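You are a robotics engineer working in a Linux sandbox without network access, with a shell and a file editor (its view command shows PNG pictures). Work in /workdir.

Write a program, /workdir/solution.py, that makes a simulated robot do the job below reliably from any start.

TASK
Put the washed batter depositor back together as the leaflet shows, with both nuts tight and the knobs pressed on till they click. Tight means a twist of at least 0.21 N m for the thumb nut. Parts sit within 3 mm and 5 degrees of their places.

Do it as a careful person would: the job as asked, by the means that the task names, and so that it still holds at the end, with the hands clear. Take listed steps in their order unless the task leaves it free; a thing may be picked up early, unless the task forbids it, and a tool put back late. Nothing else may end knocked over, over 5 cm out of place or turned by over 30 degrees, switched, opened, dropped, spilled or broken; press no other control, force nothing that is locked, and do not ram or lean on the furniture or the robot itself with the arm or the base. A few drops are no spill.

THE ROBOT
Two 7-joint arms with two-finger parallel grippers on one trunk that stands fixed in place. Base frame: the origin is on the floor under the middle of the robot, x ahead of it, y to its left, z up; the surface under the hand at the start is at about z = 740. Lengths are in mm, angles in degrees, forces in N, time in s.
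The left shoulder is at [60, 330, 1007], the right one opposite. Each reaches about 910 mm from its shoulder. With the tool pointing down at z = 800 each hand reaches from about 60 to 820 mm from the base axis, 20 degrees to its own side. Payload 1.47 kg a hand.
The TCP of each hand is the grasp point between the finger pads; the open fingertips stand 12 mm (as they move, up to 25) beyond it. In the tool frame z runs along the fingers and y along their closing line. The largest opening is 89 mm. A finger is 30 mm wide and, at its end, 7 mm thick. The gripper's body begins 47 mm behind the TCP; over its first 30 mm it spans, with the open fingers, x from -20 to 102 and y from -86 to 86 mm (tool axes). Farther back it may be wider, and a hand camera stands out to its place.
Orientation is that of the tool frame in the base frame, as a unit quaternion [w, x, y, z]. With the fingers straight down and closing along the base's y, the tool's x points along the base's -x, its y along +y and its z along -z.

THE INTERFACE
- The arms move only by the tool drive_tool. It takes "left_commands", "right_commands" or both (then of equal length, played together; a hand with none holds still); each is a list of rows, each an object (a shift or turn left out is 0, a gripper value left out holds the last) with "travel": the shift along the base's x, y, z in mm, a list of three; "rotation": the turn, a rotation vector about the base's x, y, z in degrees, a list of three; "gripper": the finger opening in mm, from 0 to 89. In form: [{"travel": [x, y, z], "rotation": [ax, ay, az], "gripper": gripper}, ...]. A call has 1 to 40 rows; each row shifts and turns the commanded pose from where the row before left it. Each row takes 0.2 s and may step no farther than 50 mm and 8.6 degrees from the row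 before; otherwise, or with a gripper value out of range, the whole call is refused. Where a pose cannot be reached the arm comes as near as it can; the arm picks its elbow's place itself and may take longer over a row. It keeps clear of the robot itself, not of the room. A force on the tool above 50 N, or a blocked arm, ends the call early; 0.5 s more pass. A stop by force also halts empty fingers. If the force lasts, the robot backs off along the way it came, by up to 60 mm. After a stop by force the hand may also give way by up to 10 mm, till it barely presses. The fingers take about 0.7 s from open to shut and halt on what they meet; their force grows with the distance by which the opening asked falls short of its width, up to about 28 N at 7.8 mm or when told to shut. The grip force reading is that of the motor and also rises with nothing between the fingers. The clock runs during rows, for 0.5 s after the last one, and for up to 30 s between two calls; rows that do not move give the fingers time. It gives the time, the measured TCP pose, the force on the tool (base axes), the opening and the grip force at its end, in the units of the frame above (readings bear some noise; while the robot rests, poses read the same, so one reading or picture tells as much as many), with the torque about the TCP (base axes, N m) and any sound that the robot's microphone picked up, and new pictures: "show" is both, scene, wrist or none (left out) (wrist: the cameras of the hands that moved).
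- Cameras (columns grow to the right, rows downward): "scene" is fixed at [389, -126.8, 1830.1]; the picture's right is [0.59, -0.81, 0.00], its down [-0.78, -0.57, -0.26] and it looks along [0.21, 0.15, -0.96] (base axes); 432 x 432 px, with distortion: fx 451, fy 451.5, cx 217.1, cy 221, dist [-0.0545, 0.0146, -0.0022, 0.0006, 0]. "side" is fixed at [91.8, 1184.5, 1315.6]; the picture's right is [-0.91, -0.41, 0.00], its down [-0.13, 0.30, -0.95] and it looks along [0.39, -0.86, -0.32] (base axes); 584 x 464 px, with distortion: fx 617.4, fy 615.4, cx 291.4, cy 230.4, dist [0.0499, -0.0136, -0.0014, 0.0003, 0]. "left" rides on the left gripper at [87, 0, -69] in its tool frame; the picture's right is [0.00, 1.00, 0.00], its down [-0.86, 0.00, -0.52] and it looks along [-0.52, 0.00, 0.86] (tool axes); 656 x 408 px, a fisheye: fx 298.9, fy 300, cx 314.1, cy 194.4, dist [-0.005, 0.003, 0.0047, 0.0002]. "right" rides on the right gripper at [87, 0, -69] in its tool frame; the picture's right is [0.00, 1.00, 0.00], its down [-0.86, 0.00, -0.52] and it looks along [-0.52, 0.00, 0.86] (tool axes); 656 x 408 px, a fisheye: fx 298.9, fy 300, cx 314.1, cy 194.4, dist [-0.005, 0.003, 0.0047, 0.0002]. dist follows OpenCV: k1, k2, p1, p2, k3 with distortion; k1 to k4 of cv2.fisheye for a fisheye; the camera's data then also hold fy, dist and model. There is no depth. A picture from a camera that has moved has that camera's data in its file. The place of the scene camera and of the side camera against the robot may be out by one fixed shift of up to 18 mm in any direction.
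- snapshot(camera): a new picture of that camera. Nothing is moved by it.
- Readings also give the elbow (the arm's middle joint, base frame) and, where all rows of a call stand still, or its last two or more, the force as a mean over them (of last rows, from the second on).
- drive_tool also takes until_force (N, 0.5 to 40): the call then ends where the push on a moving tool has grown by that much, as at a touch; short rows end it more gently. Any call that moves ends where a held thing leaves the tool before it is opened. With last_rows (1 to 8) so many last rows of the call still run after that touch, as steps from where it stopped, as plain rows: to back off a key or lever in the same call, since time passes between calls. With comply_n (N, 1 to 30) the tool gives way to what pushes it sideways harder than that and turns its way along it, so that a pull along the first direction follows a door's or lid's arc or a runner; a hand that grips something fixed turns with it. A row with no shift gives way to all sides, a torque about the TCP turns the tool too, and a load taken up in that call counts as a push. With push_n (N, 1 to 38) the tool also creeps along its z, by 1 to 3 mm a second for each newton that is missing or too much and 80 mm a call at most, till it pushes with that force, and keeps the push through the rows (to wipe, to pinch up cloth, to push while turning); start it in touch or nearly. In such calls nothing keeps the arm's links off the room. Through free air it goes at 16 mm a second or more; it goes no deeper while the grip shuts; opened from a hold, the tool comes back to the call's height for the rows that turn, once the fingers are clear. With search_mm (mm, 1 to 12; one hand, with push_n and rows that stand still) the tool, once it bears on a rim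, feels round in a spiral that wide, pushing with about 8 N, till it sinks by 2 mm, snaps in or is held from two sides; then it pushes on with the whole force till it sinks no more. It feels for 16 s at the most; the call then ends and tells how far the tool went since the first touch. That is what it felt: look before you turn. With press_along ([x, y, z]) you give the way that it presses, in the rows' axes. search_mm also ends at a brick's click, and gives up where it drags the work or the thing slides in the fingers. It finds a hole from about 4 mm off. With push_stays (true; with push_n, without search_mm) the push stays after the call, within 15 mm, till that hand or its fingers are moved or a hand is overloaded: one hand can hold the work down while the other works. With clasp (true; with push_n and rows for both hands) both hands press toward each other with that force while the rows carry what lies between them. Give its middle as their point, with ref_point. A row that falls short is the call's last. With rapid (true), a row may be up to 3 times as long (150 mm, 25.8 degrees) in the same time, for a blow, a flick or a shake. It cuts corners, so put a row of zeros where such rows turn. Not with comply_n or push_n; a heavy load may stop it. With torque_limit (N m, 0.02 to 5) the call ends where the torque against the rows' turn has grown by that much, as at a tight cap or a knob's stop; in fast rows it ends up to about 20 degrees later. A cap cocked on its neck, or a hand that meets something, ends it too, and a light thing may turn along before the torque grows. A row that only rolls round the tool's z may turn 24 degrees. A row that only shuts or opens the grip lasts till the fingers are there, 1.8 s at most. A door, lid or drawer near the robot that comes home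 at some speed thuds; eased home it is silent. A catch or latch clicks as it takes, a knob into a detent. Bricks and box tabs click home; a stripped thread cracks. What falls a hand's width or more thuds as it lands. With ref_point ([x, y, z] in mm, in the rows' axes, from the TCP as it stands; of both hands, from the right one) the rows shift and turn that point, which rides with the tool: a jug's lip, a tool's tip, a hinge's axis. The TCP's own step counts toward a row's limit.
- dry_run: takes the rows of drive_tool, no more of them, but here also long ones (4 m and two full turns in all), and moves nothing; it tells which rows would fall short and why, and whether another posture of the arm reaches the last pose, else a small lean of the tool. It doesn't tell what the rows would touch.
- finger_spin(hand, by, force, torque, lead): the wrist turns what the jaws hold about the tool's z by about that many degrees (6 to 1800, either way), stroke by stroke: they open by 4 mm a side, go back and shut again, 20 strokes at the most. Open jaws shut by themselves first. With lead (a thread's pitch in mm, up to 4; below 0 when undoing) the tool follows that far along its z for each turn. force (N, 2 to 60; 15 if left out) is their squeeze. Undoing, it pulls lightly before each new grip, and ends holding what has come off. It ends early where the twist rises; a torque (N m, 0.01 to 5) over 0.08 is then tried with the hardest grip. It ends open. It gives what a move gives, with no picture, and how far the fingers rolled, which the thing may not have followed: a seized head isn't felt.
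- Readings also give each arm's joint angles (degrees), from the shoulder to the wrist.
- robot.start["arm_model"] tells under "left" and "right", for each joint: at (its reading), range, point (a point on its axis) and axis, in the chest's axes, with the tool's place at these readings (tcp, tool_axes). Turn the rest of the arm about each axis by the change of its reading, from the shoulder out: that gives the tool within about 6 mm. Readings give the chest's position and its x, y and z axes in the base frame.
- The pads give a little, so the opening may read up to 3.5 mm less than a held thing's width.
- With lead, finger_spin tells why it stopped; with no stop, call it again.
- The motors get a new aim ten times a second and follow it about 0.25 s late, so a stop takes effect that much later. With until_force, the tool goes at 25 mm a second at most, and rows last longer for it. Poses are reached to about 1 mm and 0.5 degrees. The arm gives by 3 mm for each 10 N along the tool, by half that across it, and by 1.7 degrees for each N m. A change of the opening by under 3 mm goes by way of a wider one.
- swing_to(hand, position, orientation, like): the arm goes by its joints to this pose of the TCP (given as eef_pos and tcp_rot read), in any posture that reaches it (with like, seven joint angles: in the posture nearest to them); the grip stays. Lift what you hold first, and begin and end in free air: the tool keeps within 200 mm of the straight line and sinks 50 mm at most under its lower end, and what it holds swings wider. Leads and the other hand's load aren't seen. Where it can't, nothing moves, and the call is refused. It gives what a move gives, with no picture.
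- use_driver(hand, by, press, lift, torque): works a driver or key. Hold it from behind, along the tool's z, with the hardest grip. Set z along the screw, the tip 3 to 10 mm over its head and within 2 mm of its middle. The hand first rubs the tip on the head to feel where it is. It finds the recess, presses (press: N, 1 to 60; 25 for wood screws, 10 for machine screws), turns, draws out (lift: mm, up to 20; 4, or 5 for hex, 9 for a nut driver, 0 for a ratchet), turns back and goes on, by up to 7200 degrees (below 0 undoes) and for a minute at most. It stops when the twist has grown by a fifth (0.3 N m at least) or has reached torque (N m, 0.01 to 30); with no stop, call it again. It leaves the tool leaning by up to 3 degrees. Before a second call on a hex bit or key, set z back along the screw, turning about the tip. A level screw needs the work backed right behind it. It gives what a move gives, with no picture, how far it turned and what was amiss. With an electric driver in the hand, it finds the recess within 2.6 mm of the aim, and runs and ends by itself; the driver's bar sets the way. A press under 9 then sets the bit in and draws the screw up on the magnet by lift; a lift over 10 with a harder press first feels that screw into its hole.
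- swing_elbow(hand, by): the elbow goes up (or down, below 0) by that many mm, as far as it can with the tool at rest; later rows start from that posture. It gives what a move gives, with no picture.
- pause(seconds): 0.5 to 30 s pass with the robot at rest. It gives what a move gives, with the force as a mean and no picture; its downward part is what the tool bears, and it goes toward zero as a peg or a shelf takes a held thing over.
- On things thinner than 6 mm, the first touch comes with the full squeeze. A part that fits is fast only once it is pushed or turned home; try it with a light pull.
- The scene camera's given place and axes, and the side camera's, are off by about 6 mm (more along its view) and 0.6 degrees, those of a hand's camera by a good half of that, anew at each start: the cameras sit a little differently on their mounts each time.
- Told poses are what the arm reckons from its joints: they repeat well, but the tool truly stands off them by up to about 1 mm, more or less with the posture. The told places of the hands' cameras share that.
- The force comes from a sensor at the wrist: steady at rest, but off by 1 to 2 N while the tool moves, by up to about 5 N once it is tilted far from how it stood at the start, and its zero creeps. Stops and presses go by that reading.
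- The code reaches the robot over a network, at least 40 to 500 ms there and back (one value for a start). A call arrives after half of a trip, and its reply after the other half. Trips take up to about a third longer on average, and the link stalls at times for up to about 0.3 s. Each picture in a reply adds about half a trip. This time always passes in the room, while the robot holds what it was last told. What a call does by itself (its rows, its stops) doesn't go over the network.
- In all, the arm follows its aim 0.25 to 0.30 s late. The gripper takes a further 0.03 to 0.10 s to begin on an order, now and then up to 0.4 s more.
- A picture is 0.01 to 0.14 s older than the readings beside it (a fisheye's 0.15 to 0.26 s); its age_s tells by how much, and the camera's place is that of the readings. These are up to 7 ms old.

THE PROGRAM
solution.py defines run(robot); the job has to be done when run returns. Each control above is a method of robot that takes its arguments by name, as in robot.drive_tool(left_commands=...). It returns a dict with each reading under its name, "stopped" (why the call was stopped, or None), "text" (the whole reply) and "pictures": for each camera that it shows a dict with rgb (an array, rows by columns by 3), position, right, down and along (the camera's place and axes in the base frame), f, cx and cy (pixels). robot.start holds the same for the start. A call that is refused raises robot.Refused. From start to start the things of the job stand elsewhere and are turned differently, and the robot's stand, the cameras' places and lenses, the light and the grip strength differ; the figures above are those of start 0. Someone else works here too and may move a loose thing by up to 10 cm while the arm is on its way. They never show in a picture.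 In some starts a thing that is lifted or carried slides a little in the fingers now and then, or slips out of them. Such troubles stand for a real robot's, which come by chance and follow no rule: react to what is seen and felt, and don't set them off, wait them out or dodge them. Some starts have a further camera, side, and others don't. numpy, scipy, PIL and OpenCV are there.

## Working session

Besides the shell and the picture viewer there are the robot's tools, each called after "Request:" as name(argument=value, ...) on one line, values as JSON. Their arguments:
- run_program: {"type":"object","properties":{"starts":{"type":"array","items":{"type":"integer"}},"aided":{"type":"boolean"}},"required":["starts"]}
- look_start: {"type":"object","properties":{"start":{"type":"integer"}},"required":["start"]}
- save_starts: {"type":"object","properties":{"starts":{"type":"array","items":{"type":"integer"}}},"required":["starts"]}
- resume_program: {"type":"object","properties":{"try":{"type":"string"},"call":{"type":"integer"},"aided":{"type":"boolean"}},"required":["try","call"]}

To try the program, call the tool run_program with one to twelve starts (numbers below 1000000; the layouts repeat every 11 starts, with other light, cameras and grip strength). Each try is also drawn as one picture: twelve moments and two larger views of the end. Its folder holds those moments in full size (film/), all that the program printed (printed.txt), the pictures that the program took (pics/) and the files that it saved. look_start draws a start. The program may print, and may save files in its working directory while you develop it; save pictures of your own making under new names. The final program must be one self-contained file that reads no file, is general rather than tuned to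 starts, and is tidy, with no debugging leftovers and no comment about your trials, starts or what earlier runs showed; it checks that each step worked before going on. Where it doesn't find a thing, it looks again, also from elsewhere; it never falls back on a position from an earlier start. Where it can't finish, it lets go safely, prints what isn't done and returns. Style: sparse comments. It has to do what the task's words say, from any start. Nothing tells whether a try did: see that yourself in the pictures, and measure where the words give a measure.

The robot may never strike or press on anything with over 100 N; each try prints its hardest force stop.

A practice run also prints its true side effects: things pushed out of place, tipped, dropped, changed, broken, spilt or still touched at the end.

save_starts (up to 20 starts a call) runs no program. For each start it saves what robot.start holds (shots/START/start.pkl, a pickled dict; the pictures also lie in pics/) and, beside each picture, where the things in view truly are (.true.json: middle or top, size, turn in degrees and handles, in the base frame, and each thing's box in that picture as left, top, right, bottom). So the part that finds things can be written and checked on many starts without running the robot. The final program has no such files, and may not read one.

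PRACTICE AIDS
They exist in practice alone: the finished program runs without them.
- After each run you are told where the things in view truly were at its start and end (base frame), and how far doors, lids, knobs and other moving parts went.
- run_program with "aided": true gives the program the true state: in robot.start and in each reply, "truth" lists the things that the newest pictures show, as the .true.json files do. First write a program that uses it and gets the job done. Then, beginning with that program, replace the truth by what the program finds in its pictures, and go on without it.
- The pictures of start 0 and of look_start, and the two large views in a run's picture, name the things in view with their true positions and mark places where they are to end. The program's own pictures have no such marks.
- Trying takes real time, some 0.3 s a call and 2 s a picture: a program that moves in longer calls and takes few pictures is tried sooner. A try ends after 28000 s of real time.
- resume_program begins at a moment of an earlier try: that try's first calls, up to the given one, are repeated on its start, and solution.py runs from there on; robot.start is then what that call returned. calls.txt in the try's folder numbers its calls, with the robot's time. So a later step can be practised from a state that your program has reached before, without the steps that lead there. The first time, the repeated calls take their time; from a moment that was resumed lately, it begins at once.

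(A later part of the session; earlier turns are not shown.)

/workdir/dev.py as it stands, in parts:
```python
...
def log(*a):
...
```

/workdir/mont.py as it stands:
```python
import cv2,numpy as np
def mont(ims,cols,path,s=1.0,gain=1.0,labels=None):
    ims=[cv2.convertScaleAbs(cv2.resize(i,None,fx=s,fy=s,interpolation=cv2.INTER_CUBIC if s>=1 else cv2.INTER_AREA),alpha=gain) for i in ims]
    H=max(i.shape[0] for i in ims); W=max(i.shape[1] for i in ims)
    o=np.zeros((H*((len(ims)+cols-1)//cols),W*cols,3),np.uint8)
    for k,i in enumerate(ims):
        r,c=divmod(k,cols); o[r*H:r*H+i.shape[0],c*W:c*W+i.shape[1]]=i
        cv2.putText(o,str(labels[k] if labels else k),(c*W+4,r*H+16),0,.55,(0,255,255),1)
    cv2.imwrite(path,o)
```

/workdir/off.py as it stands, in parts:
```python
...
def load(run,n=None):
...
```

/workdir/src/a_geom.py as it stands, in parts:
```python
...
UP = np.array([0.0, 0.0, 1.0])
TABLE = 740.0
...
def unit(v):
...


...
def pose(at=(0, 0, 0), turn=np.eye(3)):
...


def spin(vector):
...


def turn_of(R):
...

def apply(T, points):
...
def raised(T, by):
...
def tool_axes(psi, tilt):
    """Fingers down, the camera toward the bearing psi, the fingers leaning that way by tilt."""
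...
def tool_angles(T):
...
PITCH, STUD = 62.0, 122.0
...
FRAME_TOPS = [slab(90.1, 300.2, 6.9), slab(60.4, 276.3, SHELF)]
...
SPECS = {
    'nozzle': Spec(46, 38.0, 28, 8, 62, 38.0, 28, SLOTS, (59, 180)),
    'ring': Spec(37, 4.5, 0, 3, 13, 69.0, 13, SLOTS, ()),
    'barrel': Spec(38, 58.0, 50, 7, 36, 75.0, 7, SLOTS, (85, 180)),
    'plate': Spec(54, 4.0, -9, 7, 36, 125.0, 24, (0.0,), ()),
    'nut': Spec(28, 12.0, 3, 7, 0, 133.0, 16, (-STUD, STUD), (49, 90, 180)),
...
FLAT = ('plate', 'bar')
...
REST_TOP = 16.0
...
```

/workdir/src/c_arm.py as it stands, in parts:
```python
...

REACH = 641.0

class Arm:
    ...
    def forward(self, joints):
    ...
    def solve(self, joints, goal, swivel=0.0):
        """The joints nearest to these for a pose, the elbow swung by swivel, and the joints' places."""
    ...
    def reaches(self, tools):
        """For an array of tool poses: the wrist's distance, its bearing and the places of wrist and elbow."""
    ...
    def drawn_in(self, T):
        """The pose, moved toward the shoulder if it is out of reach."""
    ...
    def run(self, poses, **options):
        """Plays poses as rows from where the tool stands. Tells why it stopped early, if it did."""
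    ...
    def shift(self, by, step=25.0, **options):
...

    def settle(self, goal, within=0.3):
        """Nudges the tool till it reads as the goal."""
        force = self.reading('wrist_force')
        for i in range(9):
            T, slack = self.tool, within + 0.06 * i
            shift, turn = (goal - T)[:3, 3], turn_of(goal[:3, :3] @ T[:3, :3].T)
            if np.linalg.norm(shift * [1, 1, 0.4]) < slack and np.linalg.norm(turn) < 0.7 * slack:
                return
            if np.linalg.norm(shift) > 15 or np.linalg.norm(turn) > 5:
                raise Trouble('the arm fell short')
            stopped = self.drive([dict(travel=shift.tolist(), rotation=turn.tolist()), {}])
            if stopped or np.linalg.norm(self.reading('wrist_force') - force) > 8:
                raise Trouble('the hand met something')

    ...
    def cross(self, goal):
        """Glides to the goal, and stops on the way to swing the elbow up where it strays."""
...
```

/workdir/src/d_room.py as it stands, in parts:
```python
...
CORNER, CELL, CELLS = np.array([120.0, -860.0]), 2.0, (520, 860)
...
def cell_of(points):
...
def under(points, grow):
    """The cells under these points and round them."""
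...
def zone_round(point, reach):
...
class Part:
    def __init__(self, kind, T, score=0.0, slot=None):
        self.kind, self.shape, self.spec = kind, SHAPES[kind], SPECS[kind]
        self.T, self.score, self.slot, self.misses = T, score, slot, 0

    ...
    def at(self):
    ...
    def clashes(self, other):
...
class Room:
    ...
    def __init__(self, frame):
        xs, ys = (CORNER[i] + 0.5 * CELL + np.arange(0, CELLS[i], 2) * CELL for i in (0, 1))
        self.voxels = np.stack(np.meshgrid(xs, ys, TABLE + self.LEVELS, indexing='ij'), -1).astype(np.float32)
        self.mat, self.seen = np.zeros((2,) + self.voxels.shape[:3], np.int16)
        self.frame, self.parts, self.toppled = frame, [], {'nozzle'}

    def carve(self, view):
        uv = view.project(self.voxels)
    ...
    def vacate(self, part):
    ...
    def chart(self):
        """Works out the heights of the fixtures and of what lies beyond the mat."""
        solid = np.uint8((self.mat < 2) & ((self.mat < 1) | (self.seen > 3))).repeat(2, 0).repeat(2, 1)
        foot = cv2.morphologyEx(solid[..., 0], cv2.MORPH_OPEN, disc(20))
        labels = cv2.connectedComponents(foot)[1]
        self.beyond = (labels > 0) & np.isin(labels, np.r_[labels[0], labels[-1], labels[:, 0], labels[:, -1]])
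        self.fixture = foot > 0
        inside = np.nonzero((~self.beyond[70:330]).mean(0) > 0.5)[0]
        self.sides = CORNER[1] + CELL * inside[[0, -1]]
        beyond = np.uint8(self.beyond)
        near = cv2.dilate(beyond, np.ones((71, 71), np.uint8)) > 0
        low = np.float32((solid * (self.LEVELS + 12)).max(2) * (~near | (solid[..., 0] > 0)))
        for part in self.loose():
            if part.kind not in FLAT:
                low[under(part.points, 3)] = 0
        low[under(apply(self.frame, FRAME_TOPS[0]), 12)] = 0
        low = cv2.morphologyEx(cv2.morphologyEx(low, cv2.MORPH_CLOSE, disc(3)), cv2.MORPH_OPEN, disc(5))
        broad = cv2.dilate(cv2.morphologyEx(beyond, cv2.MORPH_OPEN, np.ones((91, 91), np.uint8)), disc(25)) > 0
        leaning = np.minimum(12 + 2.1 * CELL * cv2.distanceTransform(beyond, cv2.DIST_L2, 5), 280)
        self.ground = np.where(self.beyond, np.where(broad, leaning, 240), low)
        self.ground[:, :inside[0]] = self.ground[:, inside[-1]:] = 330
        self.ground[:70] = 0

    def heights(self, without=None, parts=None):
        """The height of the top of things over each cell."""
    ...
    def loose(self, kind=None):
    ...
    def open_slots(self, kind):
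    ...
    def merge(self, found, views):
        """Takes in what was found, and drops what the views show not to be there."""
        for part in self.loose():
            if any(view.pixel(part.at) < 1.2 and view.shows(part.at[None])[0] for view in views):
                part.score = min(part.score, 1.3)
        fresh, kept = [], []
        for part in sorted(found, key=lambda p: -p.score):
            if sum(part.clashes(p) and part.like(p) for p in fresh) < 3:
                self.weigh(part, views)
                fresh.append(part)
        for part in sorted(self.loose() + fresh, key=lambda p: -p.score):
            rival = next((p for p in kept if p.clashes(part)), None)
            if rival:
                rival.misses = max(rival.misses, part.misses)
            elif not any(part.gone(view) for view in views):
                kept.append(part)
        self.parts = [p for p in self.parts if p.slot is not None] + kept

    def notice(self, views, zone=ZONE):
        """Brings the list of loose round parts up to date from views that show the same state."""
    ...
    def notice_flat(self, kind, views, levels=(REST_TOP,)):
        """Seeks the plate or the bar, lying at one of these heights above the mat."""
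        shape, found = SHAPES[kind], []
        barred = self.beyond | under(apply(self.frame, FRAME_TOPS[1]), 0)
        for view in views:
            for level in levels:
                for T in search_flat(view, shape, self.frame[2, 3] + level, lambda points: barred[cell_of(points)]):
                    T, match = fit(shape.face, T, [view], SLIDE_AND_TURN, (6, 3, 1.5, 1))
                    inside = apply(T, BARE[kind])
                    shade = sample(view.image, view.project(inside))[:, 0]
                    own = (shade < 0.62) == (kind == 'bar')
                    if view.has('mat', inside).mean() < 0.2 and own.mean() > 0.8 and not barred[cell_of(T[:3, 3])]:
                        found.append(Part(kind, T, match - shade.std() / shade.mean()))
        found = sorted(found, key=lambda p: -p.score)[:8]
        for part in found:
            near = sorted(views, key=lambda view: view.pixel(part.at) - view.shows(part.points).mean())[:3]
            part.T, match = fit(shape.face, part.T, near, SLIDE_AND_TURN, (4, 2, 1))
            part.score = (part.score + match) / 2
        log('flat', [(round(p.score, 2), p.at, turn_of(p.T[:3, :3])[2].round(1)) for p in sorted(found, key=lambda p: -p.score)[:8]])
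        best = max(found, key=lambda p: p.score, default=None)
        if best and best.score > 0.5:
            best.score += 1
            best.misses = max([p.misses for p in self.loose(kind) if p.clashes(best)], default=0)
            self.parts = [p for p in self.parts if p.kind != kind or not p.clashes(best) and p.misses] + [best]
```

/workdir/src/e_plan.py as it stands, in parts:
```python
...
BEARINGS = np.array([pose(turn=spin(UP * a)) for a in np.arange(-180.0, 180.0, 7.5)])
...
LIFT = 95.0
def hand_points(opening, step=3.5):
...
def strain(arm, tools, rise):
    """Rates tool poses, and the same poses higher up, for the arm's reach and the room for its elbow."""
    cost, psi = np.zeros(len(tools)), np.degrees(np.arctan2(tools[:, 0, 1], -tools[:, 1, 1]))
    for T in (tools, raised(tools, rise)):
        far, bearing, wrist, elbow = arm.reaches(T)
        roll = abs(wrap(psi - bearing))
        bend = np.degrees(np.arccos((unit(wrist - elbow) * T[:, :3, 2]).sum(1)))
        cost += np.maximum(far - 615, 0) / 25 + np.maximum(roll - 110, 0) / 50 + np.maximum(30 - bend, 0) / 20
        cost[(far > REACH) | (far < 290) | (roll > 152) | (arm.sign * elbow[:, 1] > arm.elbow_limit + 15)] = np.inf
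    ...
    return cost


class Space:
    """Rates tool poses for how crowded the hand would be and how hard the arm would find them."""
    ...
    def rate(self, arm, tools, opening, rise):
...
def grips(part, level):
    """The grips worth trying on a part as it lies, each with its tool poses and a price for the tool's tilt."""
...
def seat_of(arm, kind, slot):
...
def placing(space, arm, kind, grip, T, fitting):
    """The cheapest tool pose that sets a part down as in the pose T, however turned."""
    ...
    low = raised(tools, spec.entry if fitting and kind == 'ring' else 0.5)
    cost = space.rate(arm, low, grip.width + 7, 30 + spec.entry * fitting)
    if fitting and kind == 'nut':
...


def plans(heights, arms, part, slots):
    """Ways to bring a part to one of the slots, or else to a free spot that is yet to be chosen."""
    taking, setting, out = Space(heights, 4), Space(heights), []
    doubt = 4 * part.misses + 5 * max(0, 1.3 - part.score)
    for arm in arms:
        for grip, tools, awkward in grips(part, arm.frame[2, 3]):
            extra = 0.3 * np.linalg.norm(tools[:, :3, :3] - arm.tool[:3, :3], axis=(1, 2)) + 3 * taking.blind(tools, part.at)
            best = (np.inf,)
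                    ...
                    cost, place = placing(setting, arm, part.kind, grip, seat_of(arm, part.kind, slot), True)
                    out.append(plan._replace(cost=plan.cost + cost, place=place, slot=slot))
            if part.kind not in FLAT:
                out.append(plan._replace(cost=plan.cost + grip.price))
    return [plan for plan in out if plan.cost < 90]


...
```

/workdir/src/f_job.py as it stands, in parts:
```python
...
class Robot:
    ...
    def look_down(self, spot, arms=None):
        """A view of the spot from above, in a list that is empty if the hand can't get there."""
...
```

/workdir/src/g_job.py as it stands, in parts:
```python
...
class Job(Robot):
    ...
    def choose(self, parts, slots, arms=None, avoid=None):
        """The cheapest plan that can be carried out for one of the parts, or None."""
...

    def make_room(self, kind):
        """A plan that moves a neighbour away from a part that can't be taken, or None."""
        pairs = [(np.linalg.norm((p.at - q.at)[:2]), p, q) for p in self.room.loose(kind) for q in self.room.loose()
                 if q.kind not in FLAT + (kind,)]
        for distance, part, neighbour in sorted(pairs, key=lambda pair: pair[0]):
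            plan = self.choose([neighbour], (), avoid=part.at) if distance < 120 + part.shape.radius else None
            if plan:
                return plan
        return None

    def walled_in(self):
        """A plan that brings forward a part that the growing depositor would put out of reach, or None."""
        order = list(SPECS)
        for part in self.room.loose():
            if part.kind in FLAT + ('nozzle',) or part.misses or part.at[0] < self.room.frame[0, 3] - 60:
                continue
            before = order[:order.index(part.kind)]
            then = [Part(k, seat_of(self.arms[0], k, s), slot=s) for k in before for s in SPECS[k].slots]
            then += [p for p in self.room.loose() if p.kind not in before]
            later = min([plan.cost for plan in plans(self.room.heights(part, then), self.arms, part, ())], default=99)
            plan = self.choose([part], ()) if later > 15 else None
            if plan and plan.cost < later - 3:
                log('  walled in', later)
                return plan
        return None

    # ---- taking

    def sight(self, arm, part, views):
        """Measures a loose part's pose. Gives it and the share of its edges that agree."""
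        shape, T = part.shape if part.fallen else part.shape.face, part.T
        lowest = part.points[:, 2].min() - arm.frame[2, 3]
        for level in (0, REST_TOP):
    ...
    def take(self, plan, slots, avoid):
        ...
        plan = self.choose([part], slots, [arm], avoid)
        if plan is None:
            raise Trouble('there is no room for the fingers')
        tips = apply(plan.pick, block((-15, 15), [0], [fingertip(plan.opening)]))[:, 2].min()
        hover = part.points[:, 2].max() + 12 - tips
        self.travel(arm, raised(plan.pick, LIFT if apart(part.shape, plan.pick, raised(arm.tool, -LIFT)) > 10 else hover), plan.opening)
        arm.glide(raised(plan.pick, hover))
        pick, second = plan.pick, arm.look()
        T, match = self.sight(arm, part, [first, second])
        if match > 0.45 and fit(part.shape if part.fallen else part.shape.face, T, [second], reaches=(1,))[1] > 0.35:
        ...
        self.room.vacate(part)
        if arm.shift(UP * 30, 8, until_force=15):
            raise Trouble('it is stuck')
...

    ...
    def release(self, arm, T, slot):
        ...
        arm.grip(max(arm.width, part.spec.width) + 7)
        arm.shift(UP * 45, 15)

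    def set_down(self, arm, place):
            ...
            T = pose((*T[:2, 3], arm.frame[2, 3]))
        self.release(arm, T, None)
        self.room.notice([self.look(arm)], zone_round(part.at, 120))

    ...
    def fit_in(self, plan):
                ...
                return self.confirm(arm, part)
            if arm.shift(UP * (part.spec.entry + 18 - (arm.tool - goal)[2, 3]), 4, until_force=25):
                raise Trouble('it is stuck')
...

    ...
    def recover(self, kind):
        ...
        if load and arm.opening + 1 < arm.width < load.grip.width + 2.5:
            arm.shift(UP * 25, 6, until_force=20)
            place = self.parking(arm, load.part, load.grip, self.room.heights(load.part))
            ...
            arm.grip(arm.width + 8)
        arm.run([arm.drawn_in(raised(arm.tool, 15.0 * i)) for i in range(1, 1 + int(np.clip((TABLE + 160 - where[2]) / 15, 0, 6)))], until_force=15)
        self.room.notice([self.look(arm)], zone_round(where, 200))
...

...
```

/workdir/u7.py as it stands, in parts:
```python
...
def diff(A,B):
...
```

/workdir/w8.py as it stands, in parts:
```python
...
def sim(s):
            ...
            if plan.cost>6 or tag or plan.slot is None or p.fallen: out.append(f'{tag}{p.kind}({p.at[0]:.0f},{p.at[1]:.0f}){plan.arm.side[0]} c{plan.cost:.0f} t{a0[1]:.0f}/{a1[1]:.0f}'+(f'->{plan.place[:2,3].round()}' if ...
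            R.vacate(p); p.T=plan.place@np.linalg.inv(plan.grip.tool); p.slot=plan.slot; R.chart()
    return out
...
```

```bash
cd /workdir; cat off.py lib.py; cat > w9.py <<'E'
from off import *
import lib
s=int(sys.argv[1])
job=load(f'018_start{s}'); R=job.room
R.parts=[]
for k in FLAT: R.notice_flat(k,job.views)
R.chart()
for p in R.loose('plate'): R.parts.remove(p)
for k in list(SPECS)[:6]:
    R.parts+=[Part(k,seat_of(job.arms[0],k,x),slot=x) for x in SPECS[k].slots]
bar=R.loose('bar')[0]; H=R.heights(bar)
print(bar.T)
P=plans(H,job.arms,bar,[0.0]); print(len(P))
taking,setting=Space(H,4),Space(H)
for arm in job.arms:
    for grip,tools,aw in grips(bar,arm.frame[2,3]):
        print(arm.side,tool_angles(grip.tool),taking.rate(arm,tools,35,LIFT),placing(setting,arm,'bar',grip,seat_of(arm,'bar',0),True)[0])
E
python3 w9.py 2
```

```text
from u1 import *
import types,json
from w1 import truth
G=globals()
exec(open('dev.py').read().split('def restore')[1].split('def run(')[0].join(['def restore','']),G); _pk=pickle
NAMES={'nozzle':'nozzle','seal ring':'ring','barrel':'barrel','piston':'piston','knob':'knob','clamp plate':'plate','push bar':'bar'}
class Fake:
    class Refused(Exception): pass
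    def __init__(s,start): s.start=start
def load(run,n=None):
    ns=sorted(int(f.split('_')[-1][:-4]) for f in glob.glob(f'runs/{run}/state_*.pkl')); n=ns[0] if n is None else n
    R=records(run); n0=int(open(f'runs/{run}/log.txt').readline().split()[0]); n0=n0 if n0>5 else 0
    job=restore(Fake(dict(R[n-n0][2],**{k:v for k,v in R[0][2].items() if k in('arm_model',)})),run,n)
    return job
def compare(job,s):
    left=list(job.room.loose()); out=[]
    for t in truth(s):
        k=NAMES[t['name']]; c=np.array(t['centre'])
        m=[p for p in left if p.kind==k and np.linalg.norm((p.at-c)[:2])<14]
        if not m: out.append(f'MISSING {k} {c} tilt {t["tilt"]}'); continue
        left.remove(m[0]); e=np.linalg.norm((m[0].at-c)[:2])
        if e>3.5 or abs(lean_of(m[0].T)-t['tilt'])>8 or m[0].score<1.3: out.append(f'{k} e={e:.1f} lean {lean_of(m[0].T):.0f}/{t["tilt"]} s={m[0].score:.2f}')
    out+=[f'+{p.kind} {p.at.round()[:2]} {lean_of(p.T):.0f} {p.score:.2f}' for p in left]
    return '; '.join(out)
import glob
exec('\n'.join(open(f).read() for f in sorted(glob.glob('/workdir/src/[a-y]_*.py'))))
import pickle,time,sys
def log(*a): print(*a)
def checkpoint(*a): pass
from mont import mont
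np.set_printoptions(precision=2,suppress=True,linewidth=170)
def bgr(v,gain=130): return np.uint8(np.clip(v.image[...,::-1]*gain,0,255))
def draw(im,v,shape,T,col=(0,255,255),s=1,n=120):
    P,N=shape.outline(T,v.eye,n)
    for p in v.project(P): cv2.circle(im,tuple(np.int32(np.round((p+.5)*s-.5))),0 if s<2 else 1,col,-1)
def classes(v):
    o=np.zeros(v.image.shape)
    for k,c in dict(red=(0,0,255),yellow=(0,255,255),teal=(0,200,0),white=(255,255,255),dark=(160,0,160),mat=(120,60,0)).items(): o+=v.maps[k][...,None]/255*c
    return np.uint8(np.clip(o,0,255)*(.4+.6*v.clear[...,None]))
def records(run):
    f=open(f'/workdir/runs/{run}/rec.pkl','rb'); out=[]
    while True:
        try: n,kw,r=pickle.load(f)
        except EOFError: return out
        out.append((n,kw,r))
def decoded(r):
    if not isinstance(r,dict): return r
    r=dict(r); r['pictures']={c:dict(p,rgb=cv2.imdecode(p['rgb'],1)) for c,p in r['pictures'].items()}; return r
def views(run,side=None,fix={}):
    out=[]
    for i,(n,kw,r) in enumerate(records(run)):
        if isinstance(r,dict):
            for c in r['pictures']:
                if c in('left','right') and side in(None,c):
                    v=View(decoded(r)['pictures'][c],r[c+'_width'],fix.get(c,np.eye(4))); v.side=c; v.call=i; v.r=r; out.append(v)
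    return out
flat [(np.float64(0.87), array([ 677.02, -191.06,  763.71]), np.float64(90.1)), (np.float64(0.86), array([ 677.02, -191.06,  763.71]), np.float64(90.1)), (np.float64(0.86), array([ 677.02, -191.06,  763.71]), np.float64(90.1)), (np.float64(0.78), array([ 677.02, -191.06,  763.71]), np.float64(90.1)), (np.float64(0.71), array([ 677.02, -191.06,  763.71]), np.float64(90.1)), (np.float64(0.24), array([658.6 , 283.  , 763.71]), np.float64(89.5)), (np.float64(0.16), array([ 676.56, -183.22,  763.71]), np.float64(96.8)), (np.float64(0.13), array([664.77, 302.59, 763.71]), np.float64(90.0))]
flat [(np.float64(0.93), array([ 660.46, -258.17,  759.71]), np.float64(93.0)), (np.float64(0.92), array([ 660.45, -258.17,  759.71]), np.float64(93.0)), (np.float64(0.92), array([ 660.45, -258.17,  759.71]), np.float64(93.0)), (np.float64(0.92), array([ 660.45, -258.17,  759.71]), np.float64(93.0)), (np.float64(0.75), array([ 660.45, -258.17,  759.71]), np.float64(93.0)), (np.float64(0.54), array([632.58, 264.98, 759.71]), np.float64(89.9)), (np.float64(0.44), array([616.86, 264.97, 759.71]), np.float64(89.8)), (np.float64(0.31), array([680.17, 265.17, 759.71]), np.float64(89.6))]
[[  -0.05   -1.      0.    660.46]
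 [   1.     -0.05    0.   -258.17]
 [   0.      0.      1.    755.71]
 [   0.      0.      0.      1.  ]]
0
right (np.float64(90.0), np.float64(-12.0)) [108.8   inf] inf
right (np.float64(90.0), np.float64(-6.000000000000001)) [108.8   inf] inf
right (np.float64(90.0), np.float64(0.0)) [108.8   inf] inf
right (np.float64(90.0), np.float64(6.000000000000001)) [108.8   inf] inf
right (np.float64(90.0), np.float64(12.0)) [108.8   inf] inf
right (np.float64(90.0), np.float64(18.0)) [108.88    inf] inf
right (np.float64(90.0), np.float64(24.000000000000004)) [109.39    inf] 1.842283523935789
right (np.float64(90.0), np.float64(29.999999999999996)) [110.35    inf] 1.0513561082154002
right (np.float64(90.0), np.float64(36.0)) [111.07    inf] 0.8
right (np.float64(90.0), np.float64(42.0)) [110.94    inf] 0.8
left (np.float64(90.0), np.float64(-12.0)) [inf inf] 0.8
left (np.float64(90.0), np.float64(-6.000000000000001)) [inf inf] 0.973108784520134
left (np.float64(90.0), np.float64(0.0)) [inf inf] 1.3901753693819545
left (np.float64(90.0), np.float64(6.000000000000001)) [inf inf] 0.9463958401131686
left (np.float64(90.0), np.float64(12.0)) [inf inf] 0.8
left (np.float64(90.0), np.float64(18.0)) [inf inf] 0.8
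left (np.float64(90.0), np.float64(24.000000000000004)) [inf inf] 0.8
left (np.float64(90.0), np.float64(29.999999999999996)) [inf inf] 0.8
left (np.float64(90.0), np.float64(36.0)) [inf inf] 0.8
left (np.float64(90.0), np.float64(42.0)) [inf inf] 0.8
```

```bash
cd /workdir; cat >> w9.py <<'E'
def hm(H,name,parts=()):
    im=cv2.applyColorMap(np.uint8(np.clip((H-TABLE)*2,0,255)),cv2.COLORMAP_TURBO)[60:420,:][::-1,::-1]
    cv2.imwrite(name,cv2.resize(im,None,fx=1.6,fy=1.6,interpolation=cv2.INTER_NEAREST))
hm(H,'v/h.png')
arm=job.arms[0]
for grip,tools,aw in list(grips(bar,arm.frame[2,3]))[2:3]:
    f,b=hand_points(35)
    w=apply(tools[0],f); d=taking.maps[0][cell_of(w)]-w[:,2]; print(w[d>0][:10],d.max())
E
python3 w9.py 2 | tail -12
```

```text
left (np.float64(90.0), np.float64(36.0)) [inf inf] 0.8
left (np.float64(90.0), np.float64(42.0)) [inf inf] 0.8
[[ 641.94 -190.53  800.29]
 [ 647.94 -190.22  800.29]
 [ 653.93 -189.91  800.29]
 [ 659.92 -189.6   800.29]
 [ 665.91 -189.29  800.29]
 [ 671.9  -188.99  800.29]
 [ 642.26 -196.67  800.29]
 [ 648.25 -196.36  800.29]
 [ 654.24 -196.05  800.29]
 [ 660.24 -195.74  800.29]] 3.7058936751446936
```

View /workdir/v/h.png

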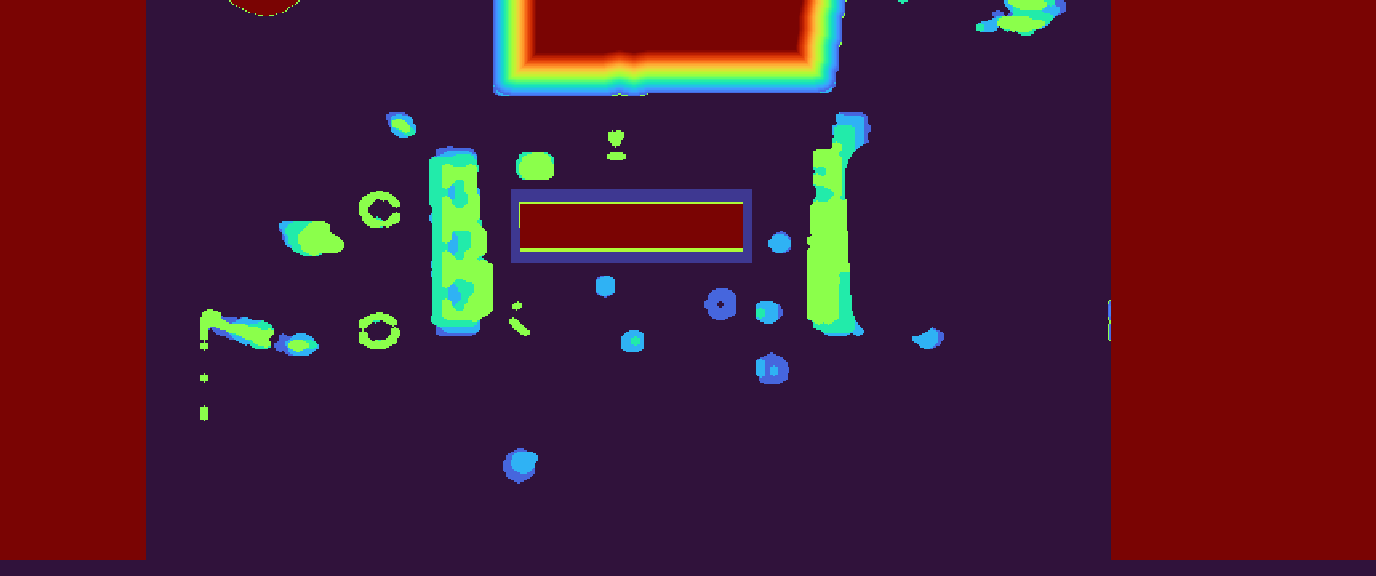

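```bash
cd /workdir; python3 - <<'E'
import re
def sub(f,a,b,n=1):
    s=open(f).read(); assert s.count(a)>=1,(f,a); open(f,'w').write(s.replace(a,b) if n==0 else s.replace(a,b,n))
sub('src/d_room.py',"""        self.frame, self.parts, self.toppled = frame, [], {'nozzle'}
""","""        self.frame, self.parts, self.toppled = frame, [], {'nozzle'}
        self.rails = np.zeros(CELLS, bool)
""")
sub('src/d_room.py',"""        low[under(apply(self.frame, FRAME_TOPS[0]), 12)] = 0
""","""        low[self.rails] = np.minimum(low[self.rails], REST_TOP)
        low[under(apply(self.frame, FRAME_TOPS[0]), 12)] = 0
""")
sub('src/d_room.py',"""            self.parts = [p for p in self.parts if p.kind != kind or not p.clashes(best) and p.misses] + [best]
""","""            self.parts = [p for p in self.parts if p.kind != kind or not p.clashes(best) and p.misses] + [best]
            self.rails |= under(best.points, 20)
            self.chart()
""")
sub('src/d_room.py',"self.T, self.score, self.slot, self.misses = T, score, slot, 0","self.T, self.score, self.slot, self.misses, self.relays = T, score, slot, 0, 0")
sub('src/d_room.py',"                rival.misses = max(rival.misses, part.misses)","                rival.misses, rival.relays = max(rival.misses, part.misses), max(rival.relays, part.relays)")
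sub('src/e_plan.py',"""    doubt = 4 * part.misses + 5 * max(0, 1.3 - part.score)
""","""    doubt = 4 * part.misses + 5 * max(0, 1.3 - part.score)
    upright = next(grip for grip, _, awkward in grips(Part(part.kind, pose(UP * TABLE)), TABLE) if not awkward)
    later = min([placing(setting, arm, part.kind, upright, seat_of(arm, part.kind, slot), True)[0] for arm in arms for slot in slots] + [20 * len(slots)])
""")
sub('src/e_plan.py',"out.append(plan._replace(cost=plan.cost + grip.price))","out.append(plan._replace(cost=plan.cost + grip.price + later + 4 * part.relays))")
sub('src/g_job.py',"""        self.release(arm, T, None)
""","""        part.relays += 1
        self.release(arm, T, None)
""")
sub('w8.py',"p.slot=plan.slot;","p.slot=plan.slot; p.relays+=1;")
sub('off.py',"    return job\ndef compare","    job.room.__dict__.setdefault('rails',np.zeros(CELLS,bool))\n    return job\ndef compare")
E
grep -n "job.room.__dict__.update" dev.py; (python3 w8.py 0 1 2 3 4 5 > v/o1.txt &  python3 w8.py 6 7 8 9 10 > v/o2.txt; wait); cat v/o1.txt v/o2.txt
```

```text
62:    job.room = Room(room['frame']); job.room.__dict__.update(room)
0 Wnut(785,-75)r c10 t18/18->[399.  -9.] 0s; nozzle(584,-49)l c12 t-18/41 0s; nut(766,-172)r c9 t12/12->[401. -11.] 0s [21s]
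1 ring(614,170)l c10 t24/24->[419.  -1.] 1s; Mpiston(514,348)l c7 t0/0->[420.   0.] 0s; Mbarrel(448,297)l c7 t0/0->[460. 120.] 0s; NOPLAN ring [array([577., 289., 743.])]; nut(794,173)l c31 t18/18->[471. 121.] 0s; nut(470,120)l c31 t0/0->[430. 130.] 0s; nut(430,130)l c35 t0/0->[470. 120.] 0s; nut(470,120)l c39 t0/0->[430. 130.] 0s; nut(430,130)l c43 t0/0->[470. 120.] 0s; nut(470,120)l c47 t0/0->[430. 130.] 0s; nut(430,130)l c51 t0/0->[470. 120.] 0s; bar(660,-211)r c7 t36/36 0s [23s]
2 knob(602,103)r c11 t42/42->[516.   5.] 0s [21s]
3 Wnut(772,-134)r c9 t12/12->[481.  21.] 0s; nut(566,-199)r c28 t0/0->[ 520. -100.] 0s; nut(520,-100)r c32 t0/0->[440.  70.] 0s; nut(440,70)l c35 t0/0->[520. 220.] 0s; nut(520,220)l c39 t0/0->[440.  70.] 0s; nut(440,70)l c43 t0/0->[520. 220.] 0s; nut(520,220)l c47 t0/0->[440.  70.] 0s; nut(440,70)l c51 t0/0->[520. 220.] 0s [20s]
4 Wknob(777,-149)r c9 t12/12->[381.  79.] 0s; Wnut(765,-93)r c9 t12/12->[540. -91.] 1s; nozzle(734,121)l c23 t6/6->[447. -22.] 0s; nut(809,101)l c10 t30/30->[521.   2.] 0s [23s]
5 ring(788,28)l c12 t24/24->[459. -31.] 0s; nut(712,-282)r c8 t0/0->[460. -30.] 1s; nut(471,-226)r c28 t0/0->[460. -30.] 0s; nut(460,-30)l c31 t0/0->[450.  10.] 0s; nut(450,10)l c35 t0/0->[460. -30.] 0s; nut(460,-30)l c39 t0/0->[450.  10.] 0s; nut(450,10)l c43 t0/0->[460. -30.] 0s; nut(460,-30)l c47 t0/0->[450.  10.] 0s; bar(659,-207)r c7 t36/36 0s [25s]
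6 Wnut(765,18)l c10 t24/24->[431.  -9.] 1s [21s]
7 ring(438,-134)r c8 t0/0->[510.  50.] 0s; nut(814,83)l c12 t24/24->[511.  71.] 1s; nut(612,-6)l c12 t42/42->[522.  65.] 1s [23s]
8 Wnut(798,27)l c10 t24/24->[441. -79.] 1s; nut(610,8)l c12 t42/42->[522. -45.] 1s; NOPLAN knob [array([763.,  81., 751.])] [24s]
9 nozzle(526,84)l c3 t-30/42 0s; ring(784,43)l c12 t18/18->[438. -52.] 0s; nut(778,-104)r c12 t18/18->[469.  11.] 0s [21s]
10 ring(783,39)l c14 t18/18->[438.  78.] 0s; nut(560,121)l c9 t0/0->[520.  90.] 0s; knob(501,-268)r c9 t0/0->[520.   0.] 0s [20s]
```

```bash
cd /workdir; cat > w9.py <<'E'
from off import *
import lib
s=int(sys.argv[1])
job=load(f'018_start{s}'); R=job.room
R.parts=[Part(k,T,sc) for k,T,sc in pickle.load(open(f'v/parts{s}.pkl','rb'))]
lib.log=lambda *a:None
for k in FLAT: R.notice_flat(k,job.views)
def hm(H,name,parts=()):
    im=cv2.applyColorMap(np.uint8(np.clip((H-TABLE)*2,0,255)),cv2.COLORMAP_TURBO)[60:420,:][::-1,::-1]
    cv2.imwrite(name,cv2.resize(im,None,fx=1.6,fy=1.6,interpolation=cv2.INTER_NEAREST))
hm(R.heights(),'v/h.png')
print([(p.kind,p.at.round()) for p in R.loose()])
for k in list(SPECS)[:4]:
    for p in R.loose(k): R.vacate(p); R.parts.remove(p)
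    R.parts+=[Part(k,seat_of(job.arms[0],k,x),slot=x) for x in SPECS[k].slots]
R.chart()
H=R.heights(); sp=Space(H)
up=next(grip for grip, _, awkward in grips(Part('nut', pose(UP * TABLE)), TABLE) if not awkward)
for arm in job.arms:
    for sl in (-STUD,STUD):
        T=seat_of(arm,'nut',sl); at=T[:3,3]*[1,1,0]
        tools=pose(at)@BEARINGS@pose(-at)@T@up.tool
        print(arm.side,sl,T[:3,3]); print(' far',arm.reaches(raised(tools,46))[0][[0,12,24,36]]); print(' strain',strain(arm,tools,46).round(1)[::2]);print(' rate',sp.rate(arm,raised(tools,.5),35,46).round(1)[::2])
E
python3 w9.py 1 | grep -v ^flat
```

```text
[('knob', array([799.,  -3., 751.])), ('knob', array([541.,  -6., 751.])), ('knob', array([593., 105., 751.])), ('ring', array([421.,  72., 743.])), ('nut', array([572.,  57., 749.])), ('ring', array([614., 170., 743.])), ('piston', array([514., 348., 789.])), ('nut', array([794., 173., 749.])), ('barrel', array([808., 254., 788.])), ('piston', array([446., 504., 789.])), ('nozzle', array([737., 509., 762.])), ('barrel', array([597., 566., 788.])), ('piston', array([601., 454., 789.])), ('nozzle', array([558., 173., 762.])), ('barrel', array([448., 297., 788.])), ('ring', array([577., 289., 743.])), ('nozzle', array([572., 244., 762.])), ('plate', array([ 678., -141.,  764.])), ('bar', array([ 660., -211.,  760.]))]
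right -122.0 [677.52  -0.81 873.33]
 far [651.66 651.66 651.66 651.66]
 strain [inf inf inf inf inf inf inf inf inf inf inf inf inf inf inf inf inf inf inf inf inf inf inf inf]
 rate [inf inf inf inf inf inf inf inf inf inf inf inf inf inf inf inf inf inf inf inf inf inf inf inf]
right 122.0 [677.78 243.19 873.33]
 far [789.61 789.61 789.61 789.61]
 strain [inf inf inf inf inf inf inf inf inf inf inf inf inf inf inf inf inf inf inf inf inf inf inf inf]
 rate [inf inf inf inf inf inf inf inf inf inf inf inf inf inf inf inf inf inf inf inf inf inf inf inf]
left -122.0 [677.38  -0.85 873.51]
 far [652.26 652.26 652.26 652.26]
 strain [inf inf inf inf inf inf inf inf inf inf inf inf inf inf inf inf inf inf inf inf inf inf inf inf]
 rate [inf inf inf inf inf inf inf inf inf inf inf inf inf inf inf inf inf inf inf inf inf inf inf inf]
left 122.0 [678.01 243.15 873.51]
 far [579.61 579.61 579.61 579.61]
 strain [inf inf 1.3 0.7 0.1 0.  0.  0.  0.  0.  0.  0.  0.  0.  0.  0.  0.  0.  0.  0.1 0.7 1.3 inf inf]
 rate [inf inf 1.5 0.9 0.3 0.2 0.2 0.2 0.2 0.2 0.2 0.2 0.2 0.2 0.2 0.2 0.2 0.2 0.2 0.3 0.9 1.5 inf inf]
```

View /workdir/v/h.png

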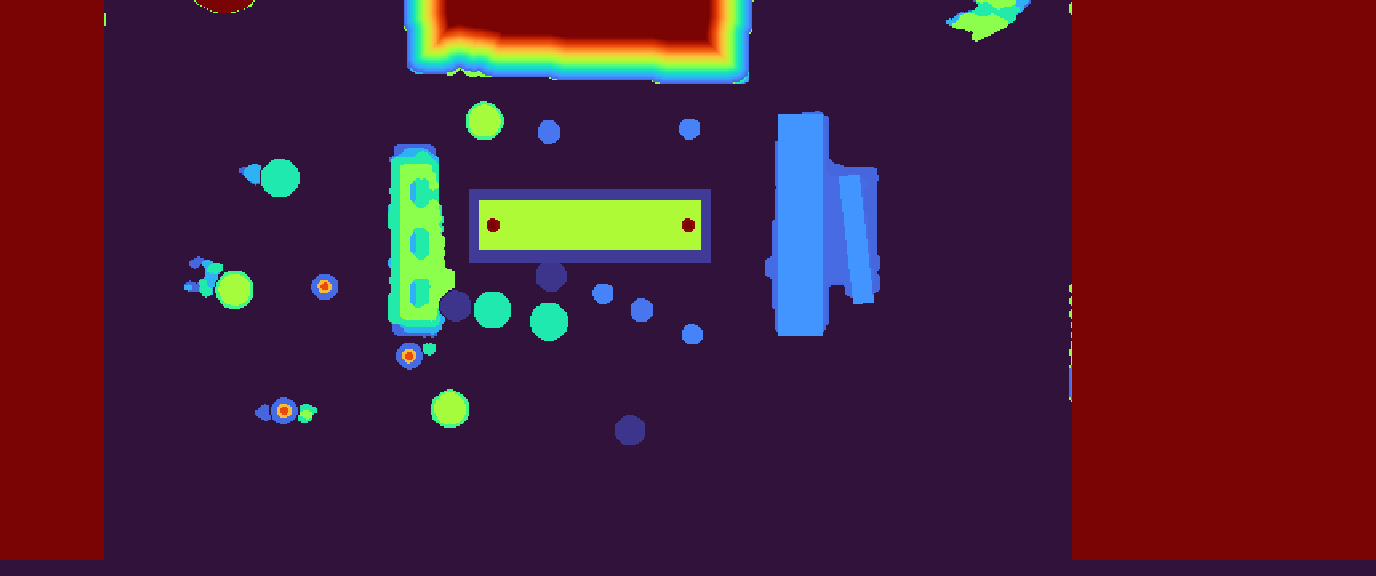

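```bash
cd /workdir; cat > w10.py <<'E'
from off import *
job=load('018_start1')
for arm in job.arms[:1]:
    print(arm.limits, arm.zero); P=arm.pivots; print(P); print(np.linalg.norm(np.diff(P,axis=0),axis=1)); print(arm.axes)
    q0=np.array(job.robot.start[arm.side+'_joint angles'],float)
    for z in (903,912,922,935,950):
      for tilt in (0,1,2):
        q=q0.copy(); start=arm.forward(q)[0]; goal=pose((677.5,-0.8,z),tool_axes(28+60,0)); 
        d=unit((goal[:3,3]-arm.shoulder)*[1,1,0]); goal[:3,:3]=spin(np.cross(d,UP)*tilt)@goal[:3,:3]
        ok=True
        for u in np.linspace(0,1,60):
            T=pose(start[:3,3]*(1-u)+u*goal[:3,3],spin(turn_of(goal[:3,:3]@start[:3,:3].T)*u)@start[:3,:3])
            q2,pv=arm.solve(q,T)
            if q2 is None: ok=False;break
            q=q2
        print(z,tilt,ok,round(u,2),q.round(1),arm.reaches(goal)[0].round(1))
E
python3 w10.py; grep -n "REACH\|641\|648" src_old/*.py | head
```

```text
[[-175.  175.]
 [-116.  118.]
 [-175.  175.]
 [  -3.  181.]
 [-175.  175.]
 [ -95.  178.]
 [-175.  175.]] [  35.91  -10.64    3.35  110.58    0.62   80.03 -140.94]
[[  60.2 -330.1 1007.1]
 [  60.2 -330.1 1007.1]
 [  16.4 -361.8 1295.1]
 [  56.3 -329.1 1304.7]
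 [ 328.  -107.3 1321.8]
 [ 328.  -107.3 1321.8]
 [ 387.   -59.4 1224.9]]
[  0.   293.03  52.47 351.15   0.   123.15]
[[ 0.    0.    1.  ]
 [-0.59  0.81  0.  ]
 [-0.15 -0.11  0.98]
 [-0.63  0.77 -0.01]
 [ 0.76  0.62 -0.17]
 [-0.63  0.78  0.  ]
 [ 0.    0.   -1.  ]]
903 0 True 1.0 [ 15.5  60.3  34.6  40.9 -29.7  84.6 -50.6] 639.8
903 1 True 1.0 [ 14.   58.3  35.   45.3 -29.6  81.8 -49.8] 635.3
903 2 True 1.0 [ 12.7  56.7  35.3  48.9 -29.6  79.3 -49.1] 630.8
912 0 True 1.0 [ 16.3  60.6  34.5  38.5 -29.7  86.4 -51. ] 641.9
912 1 True 1.0 [ 14.5  58.4  35.   43.4 -29.6  83.4 -50.1] 637.4
912 2 True 1.0 [ 13.1  56.6  35.4  47.3 -29.6  80.7 -49.4] 632.9
922 0 True 1.0 [ 17.4  61.3  34.4  35.2 -29.7  88.6 -51.6] 644.3
922 1 True 1.0 [ 15.3  58.7  35.   40.9 -29.6  85.2 -50.6] 639.8
922 2 True 1.0 [ 13.7  56.7  35.4  45.3 -29.5  82.4 -49.8] 635.3
935 0 True 1.0 [ 19.7  63.3  33.8  28.3 -29.8  92.5 -53. ] 647.7
935 1 True 1.0 [ 16.7  59.5  34.8  36.8 -29.6  88.  -51.3] 643.2
935 2 True 1.0 [ 14.7  57.1  35.4  42.1 -29.5  84.8 -50.4] 638.7
950 0 False 1.0 [ 18.8  61.   34.2  29.8 -29.5  93.5 -51.5] 651.9
950 1 True 1.0 [ 19.3  61.7  34.2  29.1 -29.8  92.4 -52.8] 647.4
950 2 True 1.0 [ 16.3  58.1  35.2  37.2 -29.6  88.1 -51.2] 642.9
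src_old/e_plan.py:53:        cost[(far > 641) | (far < 290) | (roll > 152) | (arm.sign * elbow[:, 1] > arm.elbow_limit + 15) | (near < 240)] = np.inf
```

```bash
cd /workdir; cat > ed.py <<'E'
def sub(f,a,b,n=1):
    f='/workdir/'+f; s=open(f).read(); assert s.count(a)>=1,(f,a); open(f,'w').write(s.replace(a,b) if n==0 else s.replace(a,b,n))
def between(f,a,b,new):
    f='/workdir/'+f; s=open(f).read(); i=s.index(a); j=s.index(b,i+1) if b else len(s); open(f,'w').write(s[:i]+new+s[j:])
E
python3 - <<'E'
from ed import *
sub('src/c_arm.py',"REACH = 641.0","REACH = 645.5")
sub('src/c_arm.py',"""    def settle(self""","""    def rise(self, by, step=15.0, **options):
        T = self.tool
        return self.run([self.drawn_in(raised(T, h)) for h in np.linspace(0, by, 2 + int(abs(by) / step))[1:]], **options)

    def settle(self""")
sub('src/e_plan.py',"grip.width + 7, 30 + spec.entry * fitting)","grip.width + 7, spec.entry + 4 if fitting else 30)")
sub('src/e_plan.py',"out.append(plan._replace(cost=plan.cost + cost, place=place, slot=slot))","out.append(plan._replace(cost=plan.cost + cost + 1 - arm.sign * np.sign(slot), place=place, slot=slot))")
sub('src/e_plan.py',"grip.price + later + 4 * part.relays","grip.price + later + 1 + 4 * part.relays")
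sub('src/e_plan.py',"cost += np.maximum(far - 615, 0) / 25 +","cost += np.maximum(far - 615, 0) / 25 + np.maximum(far - 636, 0) / 4 +")
between('src/g_job.py',"    def make_room","    # ---- taking",'''    def make_room(self, kind):
        """A plan that moves a neighbour away from a part that can't be taken, or None."""
        room = self.room
        for part in room.loose(kind):
            near = [p for p in room.loose() if p is not part and p.kind not in FLAT and np.linalg.norm((p.at - part.at)[:2]) < 130 + part.shape.radius]
            near.sort(key=lambda p: np.linalg.norm((p.at - part.at)[:2]))
            for gone in [[p] for p in near] + [near]:
                if gone and plans(room.heights(part, [p for p in room.parts if p not in gone]), self.arms, part, room.open_slots(kind)):
                    plan = self.choose(gone, (), avoid=part.at)
                    if plan:
                        return plan
        return None

    def walled_in(self):
        """A plan that brings forward a part that the growing depositor would make hard to take, or None."""
        order = list(SPECS)
        for part in self.room.loose():
            x, y, _ = apply(np.linalg.inv(self.room.frame), part.at)
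            if part.kind in FLAT + ('nozzle',) or part.misses or part.relays or x < -130 or abs(y) > 240:
                continue
            before = order[:order.index(part.kind)]
            then = [Part(k, seat_of(self.arms[0], k, s), slot=s) for k in before for s in SPECS[k].slots]
            then += [Part(part.kind, seat_of(self.arms[0], part.kind, s), slot=s) for s in part.spec.slots[1:]]
            then += [p for p in self.room.loose() if p.kind not in before]
            later = min([plan.cost for plan in plans(self.room.heights(part, then), self.arms, part, part.spec.slots[:1])], default=99)
            plan = self.choose([part], ()) if later > 12 else None
            if plan and plan.cost < later - 4:
                log('  walled in', later)
                return plan
        return None

''')
sub('src/g_job.py',"        arm.shift(UP * 45, 15)","        arm.rise(45)")
sub('src/g_job.py',"if arm.shift(UP * 30, 8, until_force=15):","if arm.rise(30, 8, until_force=15):")
sub('src/g_job.py',"if arm.shift(UP * (part.spec.entry + 18 - (arm.tool - goal)[2, 3]), 4, until_force=25):","if arm.rise(part.spec.entry + 18 - (arm.tool - goal)[2, 3], 4, until_force=25):")
sub('src/g_job.py',"arm.shift(UP * 25, 6, until_force=20)","arm.rise(25, 6, until_force=20)")
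sub('src/g_job.py',"arm.run([arm.drawn_in(raised(arm.tool, 15.0 * i)) for i in range(1, 1 + int(np.clip((TABLE + 160 - where[2]) / 15, 0, 6)))], until_force=15)","arm.rise(np.clip(TABLE + 160 - where[2], 10, 90), until_force=15)")
sub('src/g_job.py',"""        if plan is None:
            plan = self.make_room(kind)
""","""        if plan is None:
            for part in self.room.loose(kind):
                views = [view for side in (-45, 45) for view in self.look_down(part.at + [0, side, 0])]
                self.room.notice(views, zone_round(part.at, 160))
            plan = self.choose(self.room.loose(kind), slots)
        if plan is None:
            plan = self.make_room(kind)
""")
E
(python3 w8.py 0 1 2 3 4 5 > v/o1.txt &  python3 w8.py 6 7 8 9 10 > v/o2.txt; wait); cat v/o1.txt v/o2.txt
```

```text
0 Wnut(785,-75)r c11 t18/18->[399.  -9.] 1s; nozzle(584,-49)r c13 t36/-23 0s; nut(766,-172)r c10 t12/12->[401. -11.] 0s [23s]
1 Wnut(794,173)l c10 t18/18->[431. -59.] 1s; ring(614,170)l c11 t24/24->[449.  79.] 1s; NOPLAN ring [array([577., 289., 743.])]; nut(572,57)r c7 t0/0 0s; bar(660,-211)r c8 t36/36 1s [34s]
2 Wknob(602,103)l c9 t6/6->[417.  -2.] 1s; knob(656,-115)r c6 t30/30 0s [25s]
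3 Wnut(772,-134)r c10 t12/12->[481.  21.] 1s; ring(508,-406)r c6 t-6/-6 0s; nut(566,-199)r c6 t0/0 0s [26s]
4 Wknob(777,-149)r c10 t12/12->[381.  79.] 0s; Wnut(765,-93)r c10 t12/12->[540. -91.] 1s; nozzle(734,121)l c22 t0/0->[450. -20.] 0s; nut(809,101)l c11 t30/30->[521.   2.] 0s [23s]
5 ring(788,28)l c13 t24/24->[459. -31.] 0s; nut(712,-282)r c7 t0/0 1s; nut(471,-226)r c9 t0/0->[460. -30.] 0s; bar(659,-207)r c8 t36/36 1s [25s]
6 Wnut(765,18)l c11 t24/24->[431.  -9.] 1s [21s]
7 nut(814,83)l c13 t24/24->[511.  71.] 2s; nut(612,-6)l c13 t42/42->[522.  65.] 1s [31s]
8 Wnut(798,27)l c11 t24/24->[441. -79.] 3s; nut(610,8)l c13 t42/42->[522. -45.] 1s; NOPLAN knob [array([763.,  81., 751.])] [33s]
9 Wring(784,43)l c10 t24/24->[439. -51.] 1s; nozzle(526,84)r c4 t-30/42 0s; nut(778,-104)r c12 t18/18->[469.  11.] 0s [33s]
10 Wring(783,39)l c10 t24/24->[439.  79.] 0s; nut(560,121)l c9 t0/0->[520.  90.] 0s [22s]
```

```bash
cd /workdir; cat > w9.py <<'E'
from off import *
import lib
s=int(sys.argv[1]); kind=sys.argv[2]; at=np.array(list(map(float,sys.argv[3:5])))
job=load(f'018_start{s}'); R=job.room
R.parts=[Part(k,T,sc) for k,T,sc in pickle.load(open(f'v/parts{s}.pkl','rb'))]
lib.log=lambda *a:None
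for k in FLAT: R.notice_flat(k,job.views)
def hm(H,name,parts=()):
    im=cv2.applyColorMap(np.uint8(np.clip((H-TABLE)*2,0,255)),cv2.COLORMAP_TURBO)[130:420,150:700][::-1,::-1]
    cv2.imwrite(name,cv2.resize(im,None,fx=1.5,fy=1.5,interpolation=cv2.INTER_NEAREST))
hm(R.heights(),'v/h.png')
print(R.frame[:3,3],[(p.kind,p.at.round()[:2].tolist()) for p in R.loose()])
part=min(R.loose(kind),key=lambda p:np.linalg.norm(p.at[:2]-at))
def show(H,slots):
    P=sorted(plans(H,job.arms,part,slots),key=lambda p:p.cost)
    for p in P[:8]: print('  ',p.arm.side,round(p.cost,1),np.round(tool_angles(p.pick)),p.slot)
print('now'); show(R.heights(part),part.spec.slots)
order=list(SPECS); before=order[:order.index(kind)]
then=[Part(k,seat_of(job.arms[0],k,s),slot=s) for k in before for s in SPECS[k].slots]+[Part(kind,seat_of(job.arms[0],kind,s),slot=s) for s in part.spec.slots[1:]]+[p for p in R.loose() if p.kind not in before]
print('then'); show(R.heights(part,then),part.spec.slots[:1])
print(job.choose([part],()))
E
python3 w9.py 8 knob 763 81| grep -v ^flat | head -30;  python3 w9.py 4 nozzle 734 121| grep -v ^flat | head -22
```

```text
[677.97  70.3  740.43] [('knob', [433.0, 42.0]), ('knob', [763.0, 81.0]), ('ring', [568.0, -55.0]), ('ring', [558.0, 203.0]), ('ring', [760.0, 232.0]), ('knob', [739.0, -116.0]), ('piston', [785.0, 418.0]), ('nozzle', [547.0, 69.0]), ('barrel', [764.0, 152.0]), ('nut', [610.0, 8.0]), ('barrel', [451.0, 228.0]), ('piston', [666.0, 437.0]), ('piston', [612.0, 550.0]), ('barrel', [492.0, 362.0]), ('nozzle', [524.0, 451.0]), ('nozzle', [597.0, 138.0]), ('nut', [798.0, 27.0]), ('plate', [678.0, -196.0]), ('bar', [692.0, -271.0])]
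now
then
None
[677.02 -29.56 739.57] [('ring', [490.0, -183.0]), ('knob', [777.0, -149.0]), ('knob', [384.0, -113.0]), ('knob', [633.0, -206.0]), ('piston', [808.0, 270.0]), ('ring', [436.0, 253.0]), ('ring', [464.0, 181.0]), ('nozzle', [486.0, 3.0]), ('barrel', [736.0, 317.0]), ('nut', [765.0, -93.0]), ('nut', [809.0, 101.0]), ('piston', [731.0, 398.0]), ('barrel', [505.0, 99.0]), ('piston', [522.0, 403.0]), ('barrel', [627.0, 305.0]), ('nozzle', [526.0, 336.0]), ('nozzle', [734.0, 121.0]), ('plate', [678.0, -292.0]), ('bar', [701.0, -358.0])]
now
   left 5.5 [-120.    0.] 62.0
   left 7.3 [60.  6.] 62.0
   left 8.3 [-120.   -6.] 62.0
   left 8.9 [60.  6.] 0.0
   left 11.1 [-120.   -6.] 0.0
   left 22.4 [-120.    0.] None
   left 24.3 [60.  6.] None
   left 25.3 [-120.   -6.] None
then
   left 22.4 [-120.    0.] None
   left 24.3 [60.  6.] None
   left 25.3 [-120.   -6.] None
Plan(cost=np.float64(22.43913824335599), arm=<lib.Arm object at 0x7fdab6abc190>, part=<lib.Part object at 0x7fda9d9fdfd0>, grip=Grip(width=46, tool=array([[ 1.  ,  0.  ,  0.  ,  0.  ],
       [ 0.  , -1.  ,  0.  ,  0.  ],
       [ 0.  ,  0.  , -1.  , 53.17],
       [ 0.  ,  0.  ,  0.  ,  1.  ]]), lean=0, price=16), pick=array([[ -0.5 ,  -0.87,   0.  , 734.29],
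       [ -0.87,   0.5 ,   0.  , 120.56],
       [  0.  ,   0.  ,  -1.  , 792.75],
       [  0.  ,   0.  ,   0.  ,   1.  ]]), opening=57, place=array([[ -0.79,  -0.61,   0.  , 380.  ],
       [ -0.61,   0.79,   0.  ,  80.  ],
```

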